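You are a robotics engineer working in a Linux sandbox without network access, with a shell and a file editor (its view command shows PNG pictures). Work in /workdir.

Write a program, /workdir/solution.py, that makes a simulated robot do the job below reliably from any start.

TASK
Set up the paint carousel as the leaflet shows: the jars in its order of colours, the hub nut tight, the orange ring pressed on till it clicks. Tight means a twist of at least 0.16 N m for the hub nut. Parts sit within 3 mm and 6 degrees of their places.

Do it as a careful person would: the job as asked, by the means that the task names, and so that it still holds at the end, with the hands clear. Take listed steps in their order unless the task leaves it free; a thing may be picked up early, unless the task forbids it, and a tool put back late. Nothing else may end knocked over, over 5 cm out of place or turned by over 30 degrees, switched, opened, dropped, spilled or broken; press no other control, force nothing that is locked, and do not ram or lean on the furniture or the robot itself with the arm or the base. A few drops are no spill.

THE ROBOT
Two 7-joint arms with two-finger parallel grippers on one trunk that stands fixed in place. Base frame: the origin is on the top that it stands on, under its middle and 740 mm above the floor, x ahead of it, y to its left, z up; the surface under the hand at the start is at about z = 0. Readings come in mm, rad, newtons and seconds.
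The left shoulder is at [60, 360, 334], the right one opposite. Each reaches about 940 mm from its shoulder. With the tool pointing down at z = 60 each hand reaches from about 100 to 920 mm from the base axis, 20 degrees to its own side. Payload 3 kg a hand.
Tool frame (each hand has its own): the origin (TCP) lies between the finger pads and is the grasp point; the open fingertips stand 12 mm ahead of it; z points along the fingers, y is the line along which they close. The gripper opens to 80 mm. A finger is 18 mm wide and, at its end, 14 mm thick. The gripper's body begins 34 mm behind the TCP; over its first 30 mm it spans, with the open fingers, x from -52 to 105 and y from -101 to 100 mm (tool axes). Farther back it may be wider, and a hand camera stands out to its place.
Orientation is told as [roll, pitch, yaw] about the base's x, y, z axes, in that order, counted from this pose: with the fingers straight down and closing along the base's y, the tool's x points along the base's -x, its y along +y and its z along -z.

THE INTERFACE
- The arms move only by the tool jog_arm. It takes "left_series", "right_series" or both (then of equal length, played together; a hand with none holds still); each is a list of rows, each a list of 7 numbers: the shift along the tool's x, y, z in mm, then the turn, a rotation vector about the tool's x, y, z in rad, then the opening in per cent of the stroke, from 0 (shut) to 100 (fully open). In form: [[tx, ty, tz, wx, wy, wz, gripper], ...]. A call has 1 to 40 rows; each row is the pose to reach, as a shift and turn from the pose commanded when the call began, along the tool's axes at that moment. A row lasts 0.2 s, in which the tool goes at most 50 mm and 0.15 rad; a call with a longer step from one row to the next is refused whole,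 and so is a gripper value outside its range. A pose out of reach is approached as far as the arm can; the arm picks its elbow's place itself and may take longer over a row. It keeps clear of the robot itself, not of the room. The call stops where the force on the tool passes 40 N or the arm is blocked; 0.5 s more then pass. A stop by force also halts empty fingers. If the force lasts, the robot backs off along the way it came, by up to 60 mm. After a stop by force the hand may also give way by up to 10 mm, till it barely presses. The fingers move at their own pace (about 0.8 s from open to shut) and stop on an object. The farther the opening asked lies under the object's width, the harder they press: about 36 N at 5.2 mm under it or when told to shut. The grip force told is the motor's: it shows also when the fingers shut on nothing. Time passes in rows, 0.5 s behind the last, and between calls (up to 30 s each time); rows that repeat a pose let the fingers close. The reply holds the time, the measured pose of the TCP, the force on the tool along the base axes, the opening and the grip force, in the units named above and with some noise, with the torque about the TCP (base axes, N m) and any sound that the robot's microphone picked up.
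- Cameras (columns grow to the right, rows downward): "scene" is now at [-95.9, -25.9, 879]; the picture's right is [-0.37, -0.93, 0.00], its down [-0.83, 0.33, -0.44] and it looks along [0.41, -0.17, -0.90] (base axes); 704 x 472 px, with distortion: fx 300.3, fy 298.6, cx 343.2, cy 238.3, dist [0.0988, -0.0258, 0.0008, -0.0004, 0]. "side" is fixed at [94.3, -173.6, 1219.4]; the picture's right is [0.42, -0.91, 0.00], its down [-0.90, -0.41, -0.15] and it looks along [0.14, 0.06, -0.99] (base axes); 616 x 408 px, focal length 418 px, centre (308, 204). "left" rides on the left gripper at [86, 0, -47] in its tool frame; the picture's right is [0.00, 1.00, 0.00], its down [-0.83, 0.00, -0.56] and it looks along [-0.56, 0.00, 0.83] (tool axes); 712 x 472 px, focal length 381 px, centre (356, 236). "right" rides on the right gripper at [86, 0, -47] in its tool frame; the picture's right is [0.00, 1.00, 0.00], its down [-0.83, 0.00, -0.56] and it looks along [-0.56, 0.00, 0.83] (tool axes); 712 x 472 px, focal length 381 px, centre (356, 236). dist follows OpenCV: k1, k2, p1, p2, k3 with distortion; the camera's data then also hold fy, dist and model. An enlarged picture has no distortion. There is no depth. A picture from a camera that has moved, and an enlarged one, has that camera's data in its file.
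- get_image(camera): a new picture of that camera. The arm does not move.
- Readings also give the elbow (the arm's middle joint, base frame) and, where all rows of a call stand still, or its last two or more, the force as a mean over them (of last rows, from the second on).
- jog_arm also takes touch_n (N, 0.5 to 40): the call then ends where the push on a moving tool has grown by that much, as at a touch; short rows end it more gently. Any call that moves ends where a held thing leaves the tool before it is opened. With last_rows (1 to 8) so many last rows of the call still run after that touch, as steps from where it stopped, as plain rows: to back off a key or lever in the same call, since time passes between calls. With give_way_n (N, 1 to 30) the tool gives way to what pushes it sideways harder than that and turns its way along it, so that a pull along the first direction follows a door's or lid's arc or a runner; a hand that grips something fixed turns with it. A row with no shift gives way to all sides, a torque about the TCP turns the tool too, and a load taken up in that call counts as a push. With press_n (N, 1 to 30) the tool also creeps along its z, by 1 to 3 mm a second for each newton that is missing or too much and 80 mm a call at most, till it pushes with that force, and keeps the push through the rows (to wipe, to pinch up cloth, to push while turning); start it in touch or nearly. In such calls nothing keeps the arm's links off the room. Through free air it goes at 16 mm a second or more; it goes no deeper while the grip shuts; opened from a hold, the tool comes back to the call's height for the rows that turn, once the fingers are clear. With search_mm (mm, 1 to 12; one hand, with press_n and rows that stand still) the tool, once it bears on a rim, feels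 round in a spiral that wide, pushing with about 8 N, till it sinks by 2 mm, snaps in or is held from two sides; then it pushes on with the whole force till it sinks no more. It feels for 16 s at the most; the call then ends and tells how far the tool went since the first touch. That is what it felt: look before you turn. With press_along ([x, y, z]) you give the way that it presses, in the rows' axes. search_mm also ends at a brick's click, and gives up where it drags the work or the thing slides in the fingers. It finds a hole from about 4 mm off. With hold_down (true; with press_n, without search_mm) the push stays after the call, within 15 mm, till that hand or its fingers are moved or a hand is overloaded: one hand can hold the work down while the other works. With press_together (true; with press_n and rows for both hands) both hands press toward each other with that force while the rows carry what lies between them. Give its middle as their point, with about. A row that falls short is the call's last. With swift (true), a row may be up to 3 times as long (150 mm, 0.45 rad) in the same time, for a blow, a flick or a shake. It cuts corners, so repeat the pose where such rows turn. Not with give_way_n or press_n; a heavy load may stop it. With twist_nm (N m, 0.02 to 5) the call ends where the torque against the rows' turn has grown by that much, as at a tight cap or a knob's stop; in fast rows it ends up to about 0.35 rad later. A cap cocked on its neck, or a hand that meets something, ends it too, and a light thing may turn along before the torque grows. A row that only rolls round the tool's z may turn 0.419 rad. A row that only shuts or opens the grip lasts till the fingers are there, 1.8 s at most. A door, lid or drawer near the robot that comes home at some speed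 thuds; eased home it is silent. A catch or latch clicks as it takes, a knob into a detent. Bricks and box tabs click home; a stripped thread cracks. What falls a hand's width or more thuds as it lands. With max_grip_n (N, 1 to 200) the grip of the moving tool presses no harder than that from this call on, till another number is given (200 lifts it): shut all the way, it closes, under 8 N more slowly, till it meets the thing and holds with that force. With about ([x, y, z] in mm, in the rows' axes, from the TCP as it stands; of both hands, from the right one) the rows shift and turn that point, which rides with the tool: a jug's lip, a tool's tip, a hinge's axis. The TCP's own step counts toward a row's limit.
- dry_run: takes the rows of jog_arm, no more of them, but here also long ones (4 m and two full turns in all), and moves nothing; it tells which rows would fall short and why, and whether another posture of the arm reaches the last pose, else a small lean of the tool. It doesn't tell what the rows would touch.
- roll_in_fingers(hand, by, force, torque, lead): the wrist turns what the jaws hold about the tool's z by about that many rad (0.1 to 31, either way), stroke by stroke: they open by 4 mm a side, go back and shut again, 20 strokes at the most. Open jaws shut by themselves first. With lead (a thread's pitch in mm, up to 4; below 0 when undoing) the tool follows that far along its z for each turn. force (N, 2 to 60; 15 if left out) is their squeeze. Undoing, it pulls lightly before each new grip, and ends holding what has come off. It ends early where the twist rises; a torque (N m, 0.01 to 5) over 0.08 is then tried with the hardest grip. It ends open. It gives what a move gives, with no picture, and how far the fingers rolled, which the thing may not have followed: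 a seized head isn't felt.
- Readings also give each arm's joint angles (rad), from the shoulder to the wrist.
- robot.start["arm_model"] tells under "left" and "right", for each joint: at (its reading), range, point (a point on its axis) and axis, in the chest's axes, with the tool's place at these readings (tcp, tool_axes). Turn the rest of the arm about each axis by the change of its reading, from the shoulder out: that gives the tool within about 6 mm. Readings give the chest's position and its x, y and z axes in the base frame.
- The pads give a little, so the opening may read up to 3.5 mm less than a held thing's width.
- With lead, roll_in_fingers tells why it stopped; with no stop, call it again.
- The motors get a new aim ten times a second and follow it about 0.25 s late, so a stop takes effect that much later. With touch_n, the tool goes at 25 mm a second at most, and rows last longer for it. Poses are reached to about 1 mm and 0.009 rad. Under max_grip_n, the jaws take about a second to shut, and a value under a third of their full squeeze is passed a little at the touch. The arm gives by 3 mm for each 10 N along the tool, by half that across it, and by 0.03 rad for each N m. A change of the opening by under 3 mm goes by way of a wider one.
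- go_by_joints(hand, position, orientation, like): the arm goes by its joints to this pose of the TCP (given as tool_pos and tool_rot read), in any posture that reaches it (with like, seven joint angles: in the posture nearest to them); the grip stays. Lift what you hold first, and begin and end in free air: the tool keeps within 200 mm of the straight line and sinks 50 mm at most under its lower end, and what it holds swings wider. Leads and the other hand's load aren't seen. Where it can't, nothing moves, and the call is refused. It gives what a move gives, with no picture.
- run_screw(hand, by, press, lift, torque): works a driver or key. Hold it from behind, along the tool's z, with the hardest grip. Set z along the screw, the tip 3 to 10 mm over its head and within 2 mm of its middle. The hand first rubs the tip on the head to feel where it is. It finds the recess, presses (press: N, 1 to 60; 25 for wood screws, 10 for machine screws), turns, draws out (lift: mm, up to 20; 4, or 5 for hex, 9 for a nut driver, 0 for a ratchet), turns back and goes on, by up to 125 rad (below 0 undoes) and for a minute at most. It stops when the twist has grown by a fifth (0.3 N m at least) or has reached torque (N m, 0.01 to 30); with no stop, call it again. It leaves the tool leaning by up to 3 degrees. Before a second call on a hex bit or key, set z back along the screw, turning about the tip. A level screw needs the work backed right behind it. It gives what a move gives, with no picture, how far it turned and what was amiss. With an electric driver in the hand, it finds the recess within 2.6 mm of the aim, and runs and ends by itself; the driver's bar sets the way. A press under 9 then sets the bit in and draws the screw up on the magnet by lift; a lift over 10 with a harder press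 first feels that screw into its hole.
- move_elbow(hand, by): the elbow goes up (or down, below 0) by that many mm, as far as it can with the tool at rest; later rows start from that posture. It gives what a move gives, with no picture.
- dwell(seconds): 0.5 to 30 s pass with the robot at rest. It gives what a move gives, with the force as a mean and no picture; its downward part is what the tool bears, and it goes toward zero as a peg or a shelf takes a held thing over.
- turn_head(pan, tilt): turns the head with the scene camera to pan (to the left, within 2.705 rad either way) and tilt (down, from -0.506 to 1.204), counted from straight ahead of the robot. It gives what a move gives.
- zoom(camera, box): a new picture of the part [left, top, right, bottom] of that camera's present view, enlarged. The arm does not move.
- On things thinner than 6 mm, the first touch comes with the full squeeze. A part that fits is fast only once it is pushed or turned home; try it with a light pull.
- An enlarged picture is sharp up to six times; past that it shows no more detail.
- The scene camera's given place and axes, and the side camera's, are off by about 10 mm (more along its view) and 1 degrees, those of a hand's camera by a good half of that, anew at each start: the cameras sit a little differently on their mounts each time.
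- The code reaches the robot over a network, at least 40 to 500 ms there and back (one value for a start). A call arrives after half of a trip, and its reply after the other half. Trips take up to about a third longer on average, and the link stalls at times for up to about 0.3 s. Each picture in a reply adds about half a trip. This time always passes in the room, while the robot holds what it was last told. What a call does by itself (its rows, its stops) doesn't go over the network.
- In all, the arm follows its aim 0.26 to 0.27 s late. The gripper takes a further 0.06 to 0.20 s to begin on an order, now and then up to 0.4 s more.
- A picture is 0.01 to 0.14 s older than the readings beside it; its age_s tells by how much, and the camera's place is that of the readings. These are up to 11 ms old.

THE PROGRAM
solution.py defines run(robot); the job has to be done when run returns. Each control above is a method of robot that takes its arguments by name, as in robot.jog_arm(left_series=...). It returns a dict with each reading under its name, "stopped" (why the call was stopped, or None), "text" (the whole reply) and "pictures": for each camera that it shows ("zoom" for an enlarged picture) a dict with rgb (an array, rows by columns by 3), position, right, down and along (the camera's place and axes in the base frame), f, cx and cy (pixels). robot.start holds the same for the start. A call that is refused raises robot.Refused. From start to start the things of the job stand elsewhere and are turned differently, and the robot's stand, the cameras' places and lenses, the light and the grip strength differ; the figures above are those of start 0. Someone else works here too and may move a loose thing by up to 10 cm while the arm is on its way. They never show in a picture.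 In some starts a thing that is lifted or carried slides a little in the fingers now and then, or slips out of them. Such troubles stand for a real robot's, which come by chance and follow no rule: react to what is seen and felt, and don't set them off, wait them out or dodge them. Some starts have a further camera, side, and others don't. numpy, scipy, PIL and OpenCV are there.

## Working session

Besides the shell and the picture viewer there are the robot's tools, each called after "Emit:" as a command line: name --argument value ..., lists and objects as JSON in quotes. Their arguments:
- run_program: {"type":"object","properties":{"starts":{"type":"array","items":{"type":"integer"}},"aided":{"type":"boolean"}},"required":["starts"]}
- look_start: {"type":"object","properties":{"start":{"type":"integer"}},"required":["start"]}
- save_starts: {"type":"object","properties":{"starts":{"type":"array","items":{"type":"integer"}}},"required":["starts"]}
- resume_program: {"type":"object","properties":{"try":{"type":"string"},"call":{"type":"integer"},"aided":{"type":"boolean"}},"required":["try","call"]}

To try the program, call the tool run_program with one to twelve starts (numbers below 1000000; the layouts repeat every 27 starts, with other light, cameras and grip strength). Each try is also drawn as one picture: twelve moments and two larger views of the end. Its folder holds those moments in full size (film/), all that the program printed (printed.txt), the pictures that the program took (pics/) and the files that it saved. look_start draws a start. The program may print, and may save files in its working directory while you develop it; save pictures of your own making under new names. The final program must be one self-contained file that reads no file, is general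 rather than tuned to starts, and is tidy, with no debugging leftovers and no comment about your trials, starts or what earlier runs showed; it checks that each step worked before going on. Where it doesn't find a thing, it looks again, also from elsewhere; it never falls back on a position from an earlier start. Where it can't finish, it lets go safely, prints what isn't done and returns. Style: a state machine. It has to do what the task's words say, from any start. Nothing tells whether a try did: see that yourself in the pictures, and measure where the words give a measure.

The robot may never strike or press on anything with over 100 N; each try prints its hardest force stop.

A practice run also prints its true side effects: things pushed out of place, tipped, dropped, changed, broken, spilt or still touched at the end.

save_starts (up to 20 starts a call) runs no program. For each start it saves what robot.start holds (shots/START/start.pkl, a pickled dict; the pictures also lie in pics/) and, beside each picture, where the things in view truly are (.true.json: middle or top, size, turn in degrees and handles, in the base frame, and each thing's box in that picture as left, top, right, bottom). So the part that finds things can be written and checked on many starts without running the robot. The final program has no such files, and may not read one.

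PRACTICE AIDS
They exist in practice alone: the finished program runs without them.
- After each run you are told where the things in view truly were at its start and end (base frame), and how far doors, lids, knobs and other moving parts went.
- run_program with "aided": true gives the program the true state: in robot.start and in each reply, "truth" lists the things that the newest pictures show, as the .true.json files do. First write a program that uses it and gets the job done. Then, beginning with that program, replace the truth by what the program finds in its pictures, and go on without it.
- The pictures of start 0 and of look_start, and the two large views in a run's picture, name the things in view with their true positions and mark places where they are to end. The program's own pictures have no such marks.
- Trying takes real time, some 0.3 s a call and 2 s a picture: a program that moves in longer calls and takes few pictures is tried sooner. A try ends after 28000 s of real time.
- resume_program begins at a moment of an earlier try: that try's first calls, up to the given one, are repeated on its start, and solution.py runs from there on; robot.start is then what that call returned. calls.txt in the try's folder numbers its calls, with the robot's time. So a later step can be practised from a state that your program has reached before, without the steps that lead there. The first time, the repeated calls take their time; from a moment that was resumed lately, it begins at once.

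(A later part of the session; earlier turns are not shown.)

Emit:
run_program --starts '[27,28,29,31]' --aided true

```text
start 27: the program ran to its end; ended at 192 s after 84 calls; force stops 1, the hardest at 40 N; side effects: none; picture: runs/029_start27/film.png
truly, at the start (base frame, mm): thrust bearing middle [94.0, -160.0, 6.0], turned 36.0 degrees; turntable middle [321.0, -549.0, 16.0], turned 112.0 degrees; red paint jar middle [86.0, 46.0, 21.0], turned 6.0 degrees; orange paint jar middle [241.0, 78.0, 21.0], turned -119.0 degrees; yellow paint jar middle [392.0, 331.0, 21.0], turned 142.0 degrees; green paint jar middle [301.0, 149.0, 21.0], turned 138.0 degrees; teal paint jar middle [438.0, 85.0, 21.0], turned 11.0 degrees; blue paint jar middle [361.0, 38.0, 21.0], turned -153.0 degrees; purple paint jar middle [325.0, -32.0, 21.0], turned -44.0 degrees; pink paint jar middle [482.0, -85.0, 21.0], turned -102.0 degrees; brown paint jar middle [170.0, 20.0, 21.0], turned 125.0 degrees; black paint jar middle [202.0, 152.0, 21.0], turned 160.0 degrees; grey paint jar middle [387.0, 245.0, 21.0], turned 169.0 degrees; white paint jar middle [216.0, -163.0, 21.0], turned 16.0 degrees; rinse cup middle [512.0, 5.0, 28.0], turned -110.0 degrees; brush scrubber middle [419.0, -37.0, 24.0], turned 84.0 degrees
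truly, at the end (base frame, mm): thrust bearing middle [94.0, -160.0, 6.0], turned 36.0 degrees; turntable middle [321.0, -549.0, 16.0], turned 112.0 degrees; red paint jar middle [86.0, 46.0, 21.0], turned 6.0 degrees; orange paint jar middle [241.0, 78.0, 21.0], turned -119.0 degrees; yellow paint jar middle [392.0, 331.0, 21.0], turned 142.0 degrees; green paint jar middle [301.0, 149.0, 21.0], turned 138.0 degrees; teal paint jar middle [438.0, 85.0, 21.0], turned 11.0 degrees; blue paint jar middle [479.0, 394.0, 18.0], turned -88.0 degrees; purple paint jar middle [325.0, -32.0, 21.0], turned -44.0 degrees; pink paint jar middle [482.0, -85.0, 21.0], turned -102.0 degrees; brown paint jar middle [170.0, 20.0, 21.0], turned 125.0 degrees; black paint jar middle [202.0, 152.0, 21.0], turned 160.0 degrees; grey paint jar middle [387.0, 245.0, 21.0], turned 169.0 degrees; white paint jar middle [216.0, -163.0, 21.0], turned 16.0 degrees; rinse cup middle [512.0, 5.0, 28.0], turned -110.0 degrees; brush scrubber middle [419.0, -37.0, 24.0], turned 84.0 degrees
left: ['bearing', 'turntable', 'nut', 'red', 'orange', 'yellow', 'green', 'teal', 'blue', 'purple', 'pink', 'brown', 'black', 'grey', 'white', 'sponge', 'cup', 'scrubber', 'ring'] {'blue': 9}

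start 28: the program ran to its end; ended at 806 s after 432 calls; force stops 0; side effects: none; picture: runs/029_start28/film.png
truly, at the start (base frame, mm): thrust bearing middle [430.0, 76.0, 6.0], turned -38.0 degrees; turntable middle [286.0, -558.0, 16.0], turned 167.0 degrees; red paint jar middle [334.0, 183.0, 21.0], turned -21.0 degrees; orange paint jar middle [357.0, 92.0, 21.0], turned -25.0 degrees; yellow paint jar middle [550.0, -75.0, 21.0], turned 179.0 degrees; green paint jar middle [442.0, 153.0, 21.0], turned 31.0 degrees; teal paint jar middle [250.0, 119.0, 21.0], turned -156.0 degrees; blue paint jar middle [391.0, 5.0, 21.0], turned 88.0 degrees; purple paint jar middle [449.0, 253.0, 21.0], turned 166.0 degrees; pink paint jar middle [162.0, 85.0, 21.0], turned 121.0 degrees; brown paint jar middle [512.0, 248.0, 21.0], turned 15.0 degrees; black paint jar middle [252.0, -47.0, 21.0], turned -14.0 degrees; grey paint jar middle [100.0, 183.0, 21.0], turned -79.0 degrees; white paint jar middle [264.0, 20.0, 21.0], turned -155.0 degrees; rinse cup middle [149.0, 261.0, 28.0], turned -122.0 degrees; brush scrubber middle [273.0, 272.0, 24.0], turned 107.0 degrees
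truly, at the end (base frame, mm): thrust bearing middle [430.0, 76.0, 6.0], turned -38.0 degrees; turntable middle [286.0, -558.0, 16.0], turned 167.0 degrees; red paint jar middle [334.0, 183.0, 21.0], turned -21.0 degrees; orange paint jar middle [357.0, 92.0, 21.0], turned -25.0 degrees; yellow paint jar middle [550.0, -75.0, 21.0], turned 179.0 degrees; green paint jar middle [442.0, 153.0, 21.0], turned 31.0 degrees; teal paint jar middle [250.0, 119.0, 21.0], turned -156.0 degrees; blue paint jar middle [391.0, 5.0, 21.0], turned 88.0 degrees; purple paint jar middle [449.0, 253.0, 21.0], turned 166.0 degrees; pink paint jar middle [162.0, 85.0, 21.0], turned 121.0 degrees; brown paint jar middle [512.0, 248.0, 21.0], turned 15.0 degrees; black paint jar middle [252.0, -47.0, 21.0], turned -14.0 degrees; grey paint jar middle [100.0, 183.0, 21.0], turned -79.0 degrees; white paint jar middle [520.0, 21.0, 17.0], turned -177.0 degrees; rinse cup middle [149.0, 261.0, 28.0], turned -122.0 degrees; brush scrubber middle [273.0, 272.0, 24.0], turned 107.0 degrees
left: ['bearing', 'turntable', 'nut', 'red', 'orange', 'yellow', 'green', 'teal', 'blue', 'purple', 'pink', 'brown', 'black', 'grey', 'white', 'sponge', 'cup', 'scrubber', 'ring'] {}

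start 29: the program ran to its end; ended at 421 s after 235 calls; force stops 0; side effects: none; picture: runs/029_start29/film.png
truly, at the start (base frame, mm): thrust bearing middle [146.0, -18.0, 6.0], turned 55.0 degrees; turntable middle [325.0, -458.0, 16.0], turned -61.0 degrees; red paint jar middle [333.0, 315.0, 21.0], turned -146.0 degrees; orange paint jar middle [511.0, -171.0, 21.0], turned -133.0 degrees; yellow paint jar middle [195.0, -120.0, 21.0], turned -91.0 degrees; green paint jar middle [79.0, 97.0, 21.0], turned -69.0 degrees; teal paint jar middle [361.0, 393.0, 21.0], turned -74.0 degrees; blue paint jar middle [324.0, 165.0, 21.0], turned -126.0 degrees; purple paint jar middle [533.0, 433.0, 21.0], turned -165.0 degrees; pink paint jar middle [142.0, 266.0, 21.0], turned 104.0 degrees; brown paint jar middle [536.0, 165.0, 21.0], turned 162.0 degrees; black paint jar middle [444.0, 331.0, 21.0], turned 99.0 degrees; grey paint jar middle [148.0, 62.0, 21.0], turned -75.0 degrees; white paint jar middle [228.0, 242.0, 21.0], turned 25.0 degrees; rinse cup middle [542.0, 64.0, 28.0], turned 104.0 degrees; brush scrubber middle [393.0, 143.0, 24.0], turned 174.0 degrees
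truly, at the end (base frame, mm): thrust bearing middle [146.0, -18.0, 6.0], turned 55.0 degrees; turntable middle [325.0, -458.0, 16.0], turned -61.0 degrees; red paint jar middle [333.0, 315.0, 21.0], turned -146.0 degrees; orange paint jar middle [511.0, -171.0, 21.0], turned -133.0 degrees; yellow paint jar middle [195.0, -120.0, 21.0], turned -91.0 degrees; green paint jar middle [79.0, 97.0, 21.0], turned -69.0 degrees; teal paint jar middle [361.0, 393.0, 21.0], turned -74.0 degrees; blue paint jar middle [324.0, 165.0, 21.0], turned -126.0 degrees; purple paint jar middle [533.0, 433.0, 21.0], turned -165.0 degrees; pink paint jar middle [142.0, 266.0, 21.0], turned 104.0 degrees; brown paint jar middle [536.0, 165.0, 21.0], turned 162.0 degrees; black paint jar middle [444.0, 331.0, 21.0], turned 99.0 degrees; grey paint jar middle [148.0, 62.0, 21.0], turned -75.0 degrees; white paint jar middle [228.0, 242.0, 21.0], turned 25.0 degrees; rinse cup middle [339.0, 540.0, 28.0], turned -13.0 degrees; brush scrubber middle [439.0, 540.0, 24.0], turned 49.0 degrees
left: ['bearing', 'turntable', 'nut', 'red', 'orange', 'yellow', 'green', 'teal', 'blue', 'purple', 'pink', 'brown', 'black', 'grey', 'white', 'sponge', 'cup', 'scrubber', 'ring'] {'sponge': 1}

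start 31: the program ran to its end; ended at 490 s after 285 calls; force stops 0; side effects: none; picture: runs/029_start31/film.png
truly, at the start (base frame, mm): thrust bearing middle [168.0, -116.0, 6.0], turned 1.0 degrees; turntable middle [381.0, -368.0, 16.0], turned -81.0 degrees; red paint jar middle [517.0, 146.0, 21.0], turned 47.0 degrees; orange paint jar middle [228.0, 114.0, 21.0], turned -108.0 degrees; yellow paint jar middle [65.0, 222.0, 21.0], turned -100.0 degrees; green paint jar middle [481.0, 411.0, 21.0], turned 31.0 degrees; teal paint jar middle [543.0, 577.0, 21.0], turned -158.0 degrees; blue paint jar middle [345.0, 465.0, 21.0], turned -17.0 degrees; purple paint jar middle [300.0, 281.0, 21.0], turned 169.0 degrees; pink paint jar middle [407.0, 409.0, 21.0], turned 170.0 degrees; brown paint jar middle [394.0, 232.0, 21.0], turned -27.0 degrees; black paint jar middle [338.0, 344.0, 21.0], turned 19.0 degrees; grey paint jar middle [568.0, 425.0, 21.0], turned 96.0 degrees; white paint jar middle [644.0, 186.0, 21.0], turned -169.0 degrees; rinse cup middle [492.0, -28.0, 28.0], turned -27.0 degrees; brush scrubber middle [236.0, 443.0, 24.0], turned -151.0 degrees
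truly, at the end (base frame, mm): thrust bearing middle [481.0, -546.0, 24.0], turned 31.0 degrees; turntable middle [381.0, -368.0, 16.0], turned -81.0 degrees; red paint jar middle [517.0, 146.0, 21.0], turned 47.0 degrees; orange paint jar middle [228.0, 114.0, 21.0], turned -108.0 degrees; yellow paint jar middle [65.0, 222.0, 21.0], turned -100.0 degrees; green paint jar middle [481.0, 411.0, 21.0], turned 31.0 degrees; teal paint jar middle [543.0, 577.0, 21.0], turned -158.0 degrees; blue paint jar middle [345.0, 465.0, 21.0], turned -17.0 degrees; purple paint jar middle [300.0, 281.0, 21.0], turned 169.0 degrees; pink paint jar middle [407.0, 409.0, 21.0], turned 170.0 degrees; brown paint jar middle [394.0, 232.0, 21.0], turned -27.0 degrees; black paint jar middle [429.0, 336.0, 21.0], turned 18.0 degrees; grey paint jar middle [568.0, 425.0, 21.0], turned 96.0 degrees; white paint jar middle [644.0, 186.0, 21.0], turned -169.0 degrees; rinse cup middle [492.0, -28.0, 28.0], turned -27.0 degrees; brush scrubber middle [236.0, 443.0, 24.0], turned -151.0 degrees
left: ['bearing', 'turntable', 'nut', 'red', 'orange', 'yellow', 'green', 'teal', 'blue', 'purple', 'pink', 'brown', 'black', 'grey', 'white', 'sponge', 'cup', 'scrubber', 'ring'] {'black': 1}
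```

```bash
cd /workdir && ls && wc -l src/*.py && cat dev/flip.py && cat build.sh
```

```text
__pycache__
build.sh
dev
pics
runs
shots
solution.py
src
start0
v
   15 src/a_head.py
  250 src/b_geom.py
   83 src/c_kit.py
  202 src/d_vision.py
  368 src/e_find.py
  188 src/f_arm.py
  306 src/g_room.py
  568 src/h_job.py
 1980 total

# ---- experiment: topple parts, then let the job right them
import os as _os
_S=int(_os.getcwd().split('start')[-1])
_TODO={27:['blue','nut'],28:['white','ring'],29:['scrubber','cup','sponge'],31:['black','nut','bearing']}[_S]
_ST={'want':None,'queue':[(n,k) for n in _TODO for k in ((1,) if n in('scrubber','sponge','bearing') else (1,2))]}
_sd=set_downs
def set_downs(part,spots,held):
    if not _ST['want']: return _sd(part,spots,held)
    slant, hand = np.arctan2(-held.R[0, 2], -held.R[2, 2]), hand_points(Arm.STROKE)
    want=1.9 if part.shape is SHAPES['scrubber'] else _ST['want']*np.pi/2
    pitch=np.sign(slant+1e-6)*want-slant
    for gap, tip in itertools.product((0, 3), np.linspace(0, 0.5 if part.shape is SHAPES['scrubber'] else .22, 12)):
        axes = tool_axes(0, pitch - np.sign(pitch) * tip, 0) @ held.R
        put = resting(part.shape, 0 * UP, axes).shifted(gap * UP) * held.inverse()
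        if put.world(hand)[:, 2].min() > 2:
            return [pose * put for spot in spots for pose in turns_of(Pose(spot), 12)]
    return []
def _choose(self):
    print('CHOOSE',self.name,self.name and self.name in self.room.parts and round(self.room.parts[self.name].lean,2))
    q=_ST['queue']; self.hemmed_in=[]; self.asides.clear(); _ST['want']=None
    if self.name and self.room.parts[self.name].lean>UPRIGHT and not (q and q[0][0]==self.name):
        _ST['n']=_ST.get('n',0)+1
        if _ST['n']<=4: return self.set_aside
    if not q: return None
    _ST['n']=0
    self.name,_ST['want']=q.pop(0)
    return self.set_aside
Job.choose=_choose
Job.verify_aside=lambda self:self.search
Job.make_room=lambda self:self.choose
#!/bin/sh
cd /workdir
if [ "$1" = final ]; then cat src/*.py | grep -v '# dev$' > solution.py; else cat src/*.py dev/suffix.py > solution.py; fi
python3 -m py_compile solution.py
```

```bash
cd /workdir && cat src/a_head.py src/b_geom.py src/c_kit.py
```

```text
"""Sets up the paint carousel as its leaflet shows.

Lengths are in mm, angles in rad, forces in N; poses are in the robot's base frame
unless said otherwise. The job is the state machine `Job` at the end of the file.
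"""
import contextlib
import itertools
import re
from collections import Counter, namedtuple

import cv2
import numpy as np
from scipy.optimize import least_squares, linear_sum_assignment
from scipy.spatial.transform import Rotation


# ---------------------------------------------------------------- geometry

UP = np.array([0.0, 0.0, 1.0])
LEVEL = np.eye(3)
FINGERS_DOWN = np.diag([-1.0, 1.0, -1.0])


def wrap(angle, middle=0.0):
    return (angle - middle + np.pi) % (2 * np.pi) - np.pi + middle


def norm(v):
    return np.linalg.norm(v, axis=-1)


def unit(v):
    return v / np.maximum(norm(v), 1e-9)[..., None]


def heading(angle):
    """The level unit vector at that angle from the x axis."""
    return np.stack([np.cos(angle), np.sin(angle), np.zeros_like(angle)], -1)


def bearing_of(v):
    return np.arctan2(v[..., 1], v[..., 0])


def turned(rotvec):
    return Rotation.from_rotvec(rotvec).as_matrix()


def rotvec_of(axes):
    return Rotation.from_matrix(axes).as_rotvec()


def spun(yaw):
    return turned(yaw * UP)


def tool_axes(roll, pitch, yaw):
    return Rotation.from_euler("xyz", [roll, pitch, yaw]).as_matrix() @ FINGERS_DOWN


def tool_angles(axes):
    return Rotation.from_matrix(axes @ FINGERS_DOWN).as_euler("xyz")


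class Pose:
    """A place p and axes R (as columns); a * b is b taken in the frame of a."""

    def __init__(self, p, R=LEVEL):
        self.p, self.R = np.array(p, float), R

    def __mul__(self, other):
        return Pose(self.world(other.p), self.R @ other.R)

    def world(self, points):
        return np.asarray(points, float) @ self.R.T + self.p

    def local(self, points):
        return (np.asarray(points, float) - self.p) @ self.R

    def inverse(self):
        return Pose(-self.p @ self.R, self.R.T)

    def shifted(self, by):
        return Pose(self.p + by, self.R)

    def at_height(self, z):
        return Pose([self.p[0], self.p[1], z], self.R)

    @property
    def yaw(self):
        return bearing_of(self.R[:, 0])

    @property
    def lean(self):
        """The angle between its z axis and straight up."""
        return np.arccos(np.clip(self.R[2, 2], -1, 1))


def circle(radius, z, centre=(0, 0), count=48):
    """Points and tangents of a level circle."""
    a = np.arange(count) * 2 * np.pi / count
    return radius * heading(a) + [centre[0], centre[1], z], heading(a + np.pi / 2)


def segment(a, b, count):
    """Points and tangents of a straight edge, without its ends."""
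    a, b = np.asarray(a, float), np.asarray(b, float)
    along = np.linspace(0.1, 0.9, count)[:, None]
    return a + along * (b - a), np.tile(unit(b - a), (count, 1))


def joined(curves):
    return tuple(np.concatenate(column) for column in zip(*curves))


class Cylinder:
    """An upright round solid, less the cylinders `hollows`; its radius may grow to `top_radius`.
    With `face` the edge between an end and the wall shows too."""

    def __init__(self, radius, z0, z1, centre=(0, 0), top_radius=None, face=False, hollows=()):
        self.radii, self.face, self.hollows = (radius, top_radius or radius), face, hollows
        self.centre = np.array([centre[0], centre[1], (z0 + z1) / 2])
        self.half = np.array([max(self.radii), max(self.radii), (z1 - z0) / 2])

    def distance(self, points):
        d = points - self.centre
        across = np.hypot(d[..., 0], d[..., 1]) - self.half[0]
        along = np.abs(d[..., 2]) - self.half[2]
        outside = np.hypot(np.maximum(across, 0), np.maximum(along, 0))
        return outside + np.minimum(np.maximum(across, along), 0)

    def crossing(self, points, eye, margin):
        """The stretch of each line from a point (0) to the eye (1) that lies inside."""
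        p, d = points - self.centre, eye - points + 1e-7
        a = d[:, 0] ** 2 + d[:, 1] ** 2
        b = (p[:, 0] * d[:, 0] + p[:, 1] * d[:, 1]) / a
        c = (p[:, 0] ** 2 + p[:, 1] ** 2 - (min(self.radii) + margin) ** 2) / a
        root = np.sqrt(np.maximum(b * b - c, 0))
        caps = (np.array([[-1], [1]]) * (self.half[2] + margin) - p[:, 2]) / d[:, 2]
        return np.maximum(np.maximum(-b - root, caps.min(0)), 0), np.minimum(np.minimum(-b + root, caps.max(0)), 1)

    def hides(self, points, eye):
        enter, leave = self.crossing(points, eye, -0.5)
        hidden = enter < leave
        for hollow in self.hollows:
            into, out = hollow.crossing(points, eye, 0.5)
            hidden &= (enter < into) | (leave > out)
        return hidden

    def rims(self):
        levels = zip(self.radii, self.centre[2] + self.half[2] * np.array([-1, 1]))
        return [circle(radius, z, self.centre, int(10 + radius)) for radius, z in levels]

    def contour(self, eye):
        """Points and tangents of the outline that is seen from `eye`."""
        e, half, curves = eye - self.centre, self.half[2], []
        for radius, side in zip(self.radii, (-1, 1)):
            points, tangents = circle(radius, side * half, count=int(24 + radius))
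            wall_seen = ((e - points)[:, :2] * points[:, :2]).sum(1) > 0
            rim = wall_seen != (side * e[2] > half)
            curves.append((points[rim], tangents[rim]))
            if self.face and side * e[2] > half:
                curves.append((points[~rim] * [0.98, 0.98, 1], tangents[~rim]))
        if norm(e[:2]) > 1.5 * self.half[0]:
            spread = np.arccos(self.half[0] / norm(e[:2]))
            for side in heading(bearing_of(e) + np.array([-spread, spread])):
                ends = self.radii[0] * side - half * UP, self.radii[1] * side + half * UP
                curves.append(segment(*ends, int(2 + half / 2)))
        points, tangents = joined(curves)
        return joined([(points + self.centre, tangents)] + [rim for hollow in self.hollows for rim in hollow.rims()])

    def skin(self):
        return joined(self.rims())[0][::2]


class Box:
    """A solid box from corner `low` to corner `high`, its top edges rounded by `fillet`.
    With `face` all edges of its top show."""

    def __init__(self, low, high, fillet=0.0, face=False):
        self.centre = (np.array(low, float) + high) / 2
        self.half = np.abs(np.array(high, float) - low) / 2
        self.fillet, self.face = fillet, face

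    def distance(self, points):
        d = np.abs(points - self.centre) - self.half
        return norm(np.maximum(d, 0)) + np.minimum(d.max(-1), 0)

    def hides(self, points, eye):
        half = self.half - 0.5 - 0.4 * self.fillet
        walls = (np.array([-half, half])[:, None] - (points - self.centre)) / (eye - points + 1e-7)
        return np.maximum(walls.min(0).max(1), 0) < np.minimum(walls.max(0).min(1), 1)

    def contour(self, eye):
        """Points and tangents of the outline that is seen from `eye`."""
        e, curves = eye - self.centre, [(np.zeros((0, 3)), np.zeros((0, 3)))]
        for (i, j), si, sj in itertools.product(((0, 1), (0, 2), (1, 2)), (-1, 1), (-1, 1)):
            seen = si * e[i] > self.half[i], sj * e[j] > self.half[j]
            outline = seen[0] != seen[1]
            if not (outline or self.face and j == 2 and all(seen)):
                continue
            k, outward = 3 - i - j, si * LEVEL[i] + sj * LEVEL[j]
            middle, arm = outward * self.half, LEVEL[k] * self.half[k]
            points, tangents = segment(middle - arm, middle + arm, int(2 + 2.5 * self.half[k] ** 0.5))
            if not outline:
                points -= 0.3 * self.fillet * outward
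            elif outward[2] >= 0:
                normals = unit(np.cross(tangents, e - points))
                points += self.fillet * (normals * np.sign(normals @ outward)[:, None] - outward)
            curves.append((points, tangents))
        points, tangents = joined(curves)
        return points + self.centre, tangents

    def skin(self, step=14.0):
        lines = [np.linspace(-h, h, int(2 * h / step) + 2) for h in self.half]
        grid = np.stack(np.meshgrid(*lines), -1).reshape(-1, 3)
        return grid[(np.abs(grid) > self.half - 1e-6).any(1)] + self.centre


class Shape:
    """Solids, and the marks (holes, dots, rims) on their upper faces."""

    def __init__(self, solids, marks=(), bulk=None):
        self.solids, self.marks, self.bulk = solids, list(marks), bulk or solids
        self.skin = np.concatenate([solid.skin() for solid in self.bulk])
        self.height = self.skin[:, 2].max()
        self.radius = norm(self.skin[:, :2]).max()

    def distance(self, points):
        return np.min([solid.distance(points) for solid in self.bulk], 0)

    def hides(self, points, eye):
        return np.any([solid.hides(points, eye) for solid in self.solids], 0)

    def edges(self, eye):
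        marks = [mark for mark in self.marks if eye[2] > mark[0][0, 2] + 10]
        points, tangents = joined([solid.contour(eye) for solid in self.solids] + marks)
        seen = ~self.hides(points, eye)
        return points[seen], tangents[seen]


def resting(shape, spot, axes):
    """The pose with these axes in which a shape touches the table, its middle over that spot."""
    return Pose(spot - shape.height / 2 * axes[:, 2], axes).at_height(-(shape.skin @ axes[2]).min())


class Body:
    """A shape at a pose."""

    def __init__(self, shape, pose):
        self.shape, self.pose = shape, pose

    def distance(self, points):
        return self.shape.distance(self.pose.local(points))

    def hides(self, points, eye):
        return self.shape.hides(self.pose.local(points), self.pose.local(eye))

    def skin(self):
        return self.pose.world(self.shape.skin)

    @property
    def middle(self):
        return self.pose.world(self.shape.height / 2 * UP)


# ---------------------------------------------------------------- the kit
# The base's frame: origin under the shaft, x away from its front, y to its left.
# The turntable's frame: x toward the red dot.

JARS = ("red", "orange", "yellow", "green", "teal", "blue", "purple", "pink",
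        "brown", "black", "grey", "white")  # anticlockwise from the red dot
STEPS = ("bearing", "turntable", "nut") + JARS + ("sponge", "cup", "scrubber", "ring")

SOCKETS = 88.0 * heading(np.arange(12) * np.pi / 6) + 5 * UP
DOTS = 54.6 * heading(np.arange(4) * np.pi / 2) + 5 * UP
DOT_COLOURS = JARS[::3]
CUP_HOLDER, SPONGE_HOLDER = np.array([-35.0, -175.0, 5.0]), np.array([40.0, -175.0, 5.0])

BASE = Shape(
    [Box((-74.2, -214, 0), (74.2, 74, 5.6)), Box((-54.8, -54.8, 5.6), (54.8, 54.8, 44.8), 3.2),
     Cylinder(30.5, 5.6, 21, CUP_HOLDER), Box((17, -205, 5.6), (63, -145, 13.6)),
     Cylinder(12.2, 44.8, 49.6), Cylinder(4, 49.6, 100)])
TURNTABLE = Shape(
    [Cylinder(113, 0, 5), Cylinder(20, 5, 32)],
    [circle(r, 16, socket, 12) for socket in SOCKETS for r in (17.6, 21.1)]
    + [circle(8.2, 5, dot, 12) for dot in DOTS],
    bulk=[Cylinder(113, 0, 16), Cylinder(20, 0, 32)])
JAR = Shape([Cylinder(16.6, 0.6, 26.5, face=True), Cylinder(17.6, 26.5, 41.2, face=True)],
            bulk=[Cylinder(16.6, 0, 42, top_radius=17.7)])
SHAPES = dict(
    dict.fromkeys(JARS, JAR),
    turntable=TURNTABLE,
    bearing=Shape([Cylinder(24, 0, 12, face=True, hollows=[Cylinder(13, 0, 12)])]),
    nut=Shape([Cylinder(10, 0, 5.5, face=True, hollows=[Cylinder(5, 0, 4)]),
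               Cylinder(16, 5.5, 18, face=True, hollows=[Cylinder(5, 7, 18)])]),
    sponge=Shape([Box((-25, -18, 0), (25, 18, 26), 2.0, face=True)]),
    cup=Shape([Cylinder(24.6, 0.6, 56, top_radius=26.5, hollows=[Cylinder(22.6, 4, 56, top_radius=23.7)])],
              bulk=[Cylinder(25.5, 0, 56, top_radius=26.7)]),
    scrubber=Shape([Cylinder(19.6, 0, 5), Cylinder(6, 5, 48, face=True)],
                   bulk=[Cylinder(19.6, 0, 14), Cylinder(6, 0, 48)]),
    ring=Shape([Cylinder(30, 0, 14, face=True, hollows=[Cylinder(27, 0, 10), Cylinder(16, 10, 14)])]))
TWO_FACED = ("bearing", "sponge")  # the same either way up
UPRIGHT, HEAD_DOWN = 0.12, 2.2  # a part's lean under the one, over the other

# Where the parts end, in the base's frame.
PLACES = dict(bearing=Pose(45 * UP), turntable=Pose(57 * UP, spun(np.pi)), nut=Pose(89 * UP),
              sponge=Pose(SPONGE_HOLDER, spun(np.pi / 2)), cup=Pose(CUP_HOLDER),
              scrubber=Pose(CUP_HOLDER + 4 * UP), ring=Pose(CUP_HOLDER + 46 * UP))

# How a part is held: the tool's height over its foot, its width there, the squeeze,
# the opening on the way to it and the opening that lets it go.
Grip = namedtuple("Grip", "height width force wide loose")
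GRIPS = dict(bearing=Grip(17, 47.5, 25, 72, 62), turntable=Grip(22, 39.8, 200, 64, 54),
             nut=Grip(18, 31, 25, 56, 46), jar=Grip(34, 34.6, 20, 60, 48),
             sponge=Grip(25, 35.6, 10, 60, 48), cup=Grip(46, 52.4, 18, 76, 66),
             scrubber=Grip(46, 11.2, 30, 36, 26), ring=Grip(14.5, 59, 30, 80, 74))
SPONGE_LENGTHWISE = Grip(25, 49.6, 10, 74, 62)

# The hand cannot follow these parts all the way down; it lets them go that much over their places.
DROPS = dict(bearing=6.0, scrubber=19.0)
LIKENESS = dict(turntable=1, sponge=2)  # in how many turns a part fits its place; round ones in any
FASTENERS = ("nut", "ring")
THREAD_PITCH = 1.5
TIGHT = 0.3  # N m; well over the 0.16 that is asked, as the reading is noisy

# The two cards stand on their lower edge (y along it) and lean back.
CARDS = ((418, 305, 0.56), (243, 243, 0.51))  # width, height, lean

# The tones of the upper faces (see `View`).
NEUTRAL = np.float32([-0.11, 0.24])
TONES = dict(
    red=(-1.08, 1.0, 0.17), orange=(-0.4, 0.54, -0.54), yellow=(0.12, 0.04, -0.82), green=(-0.31, -0.72, -0.32),
    teal=(-0.26, -0.96, 0.29), blue=(-0.7, -0.51, 0.85), purple=(-0.77, 0.23, 0.87), pink=(-0.25, 0.38, 0.43),
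    brown=(-0.76, 0.22, -0.07), black=(-1.03, -0.11, 0.25), grey=(-0.23, -0.12, 0.25), white=(0.29, -0.11, 0.22),
    bearing=(0.0, -0.11, 0.22), nut=(-0.6, 0.17, -0.89), sponge=(0.1, 0.0, -0.53), cup=(-0.9, -0.85, 0.32),
    scrubber=(-1.15, 0.24, 1.0), ring=(-0.36, 0.48, -0.55))
METAL = ("bearing", "nut")


def tone_gap(tones, name, shade=0.2):
    """How unlike a part these tones are; up to about 3 is alike. A gleam may wash a colour out."""
    light, chroma = TONES[name][0], np.float32(TONES[name][1:]) - NEUTRAL
    strength, hue = norm(chroma), unit(chroma + np.float32(1e-6))
    off = tones[..., 1:] - NEUTRAL - chroma
    return np.sqrt(((tones[..., 0] - light) / (0.5 if name in METAL else shade)) ** 2
                   + (off @ hue / (0.05 + 0.2 * strength)) ** 2
                   + (off @ (hue[::-1] * np.float32([1, -1])) / (0.05 + 0.07 * strength)) ** 2)
```

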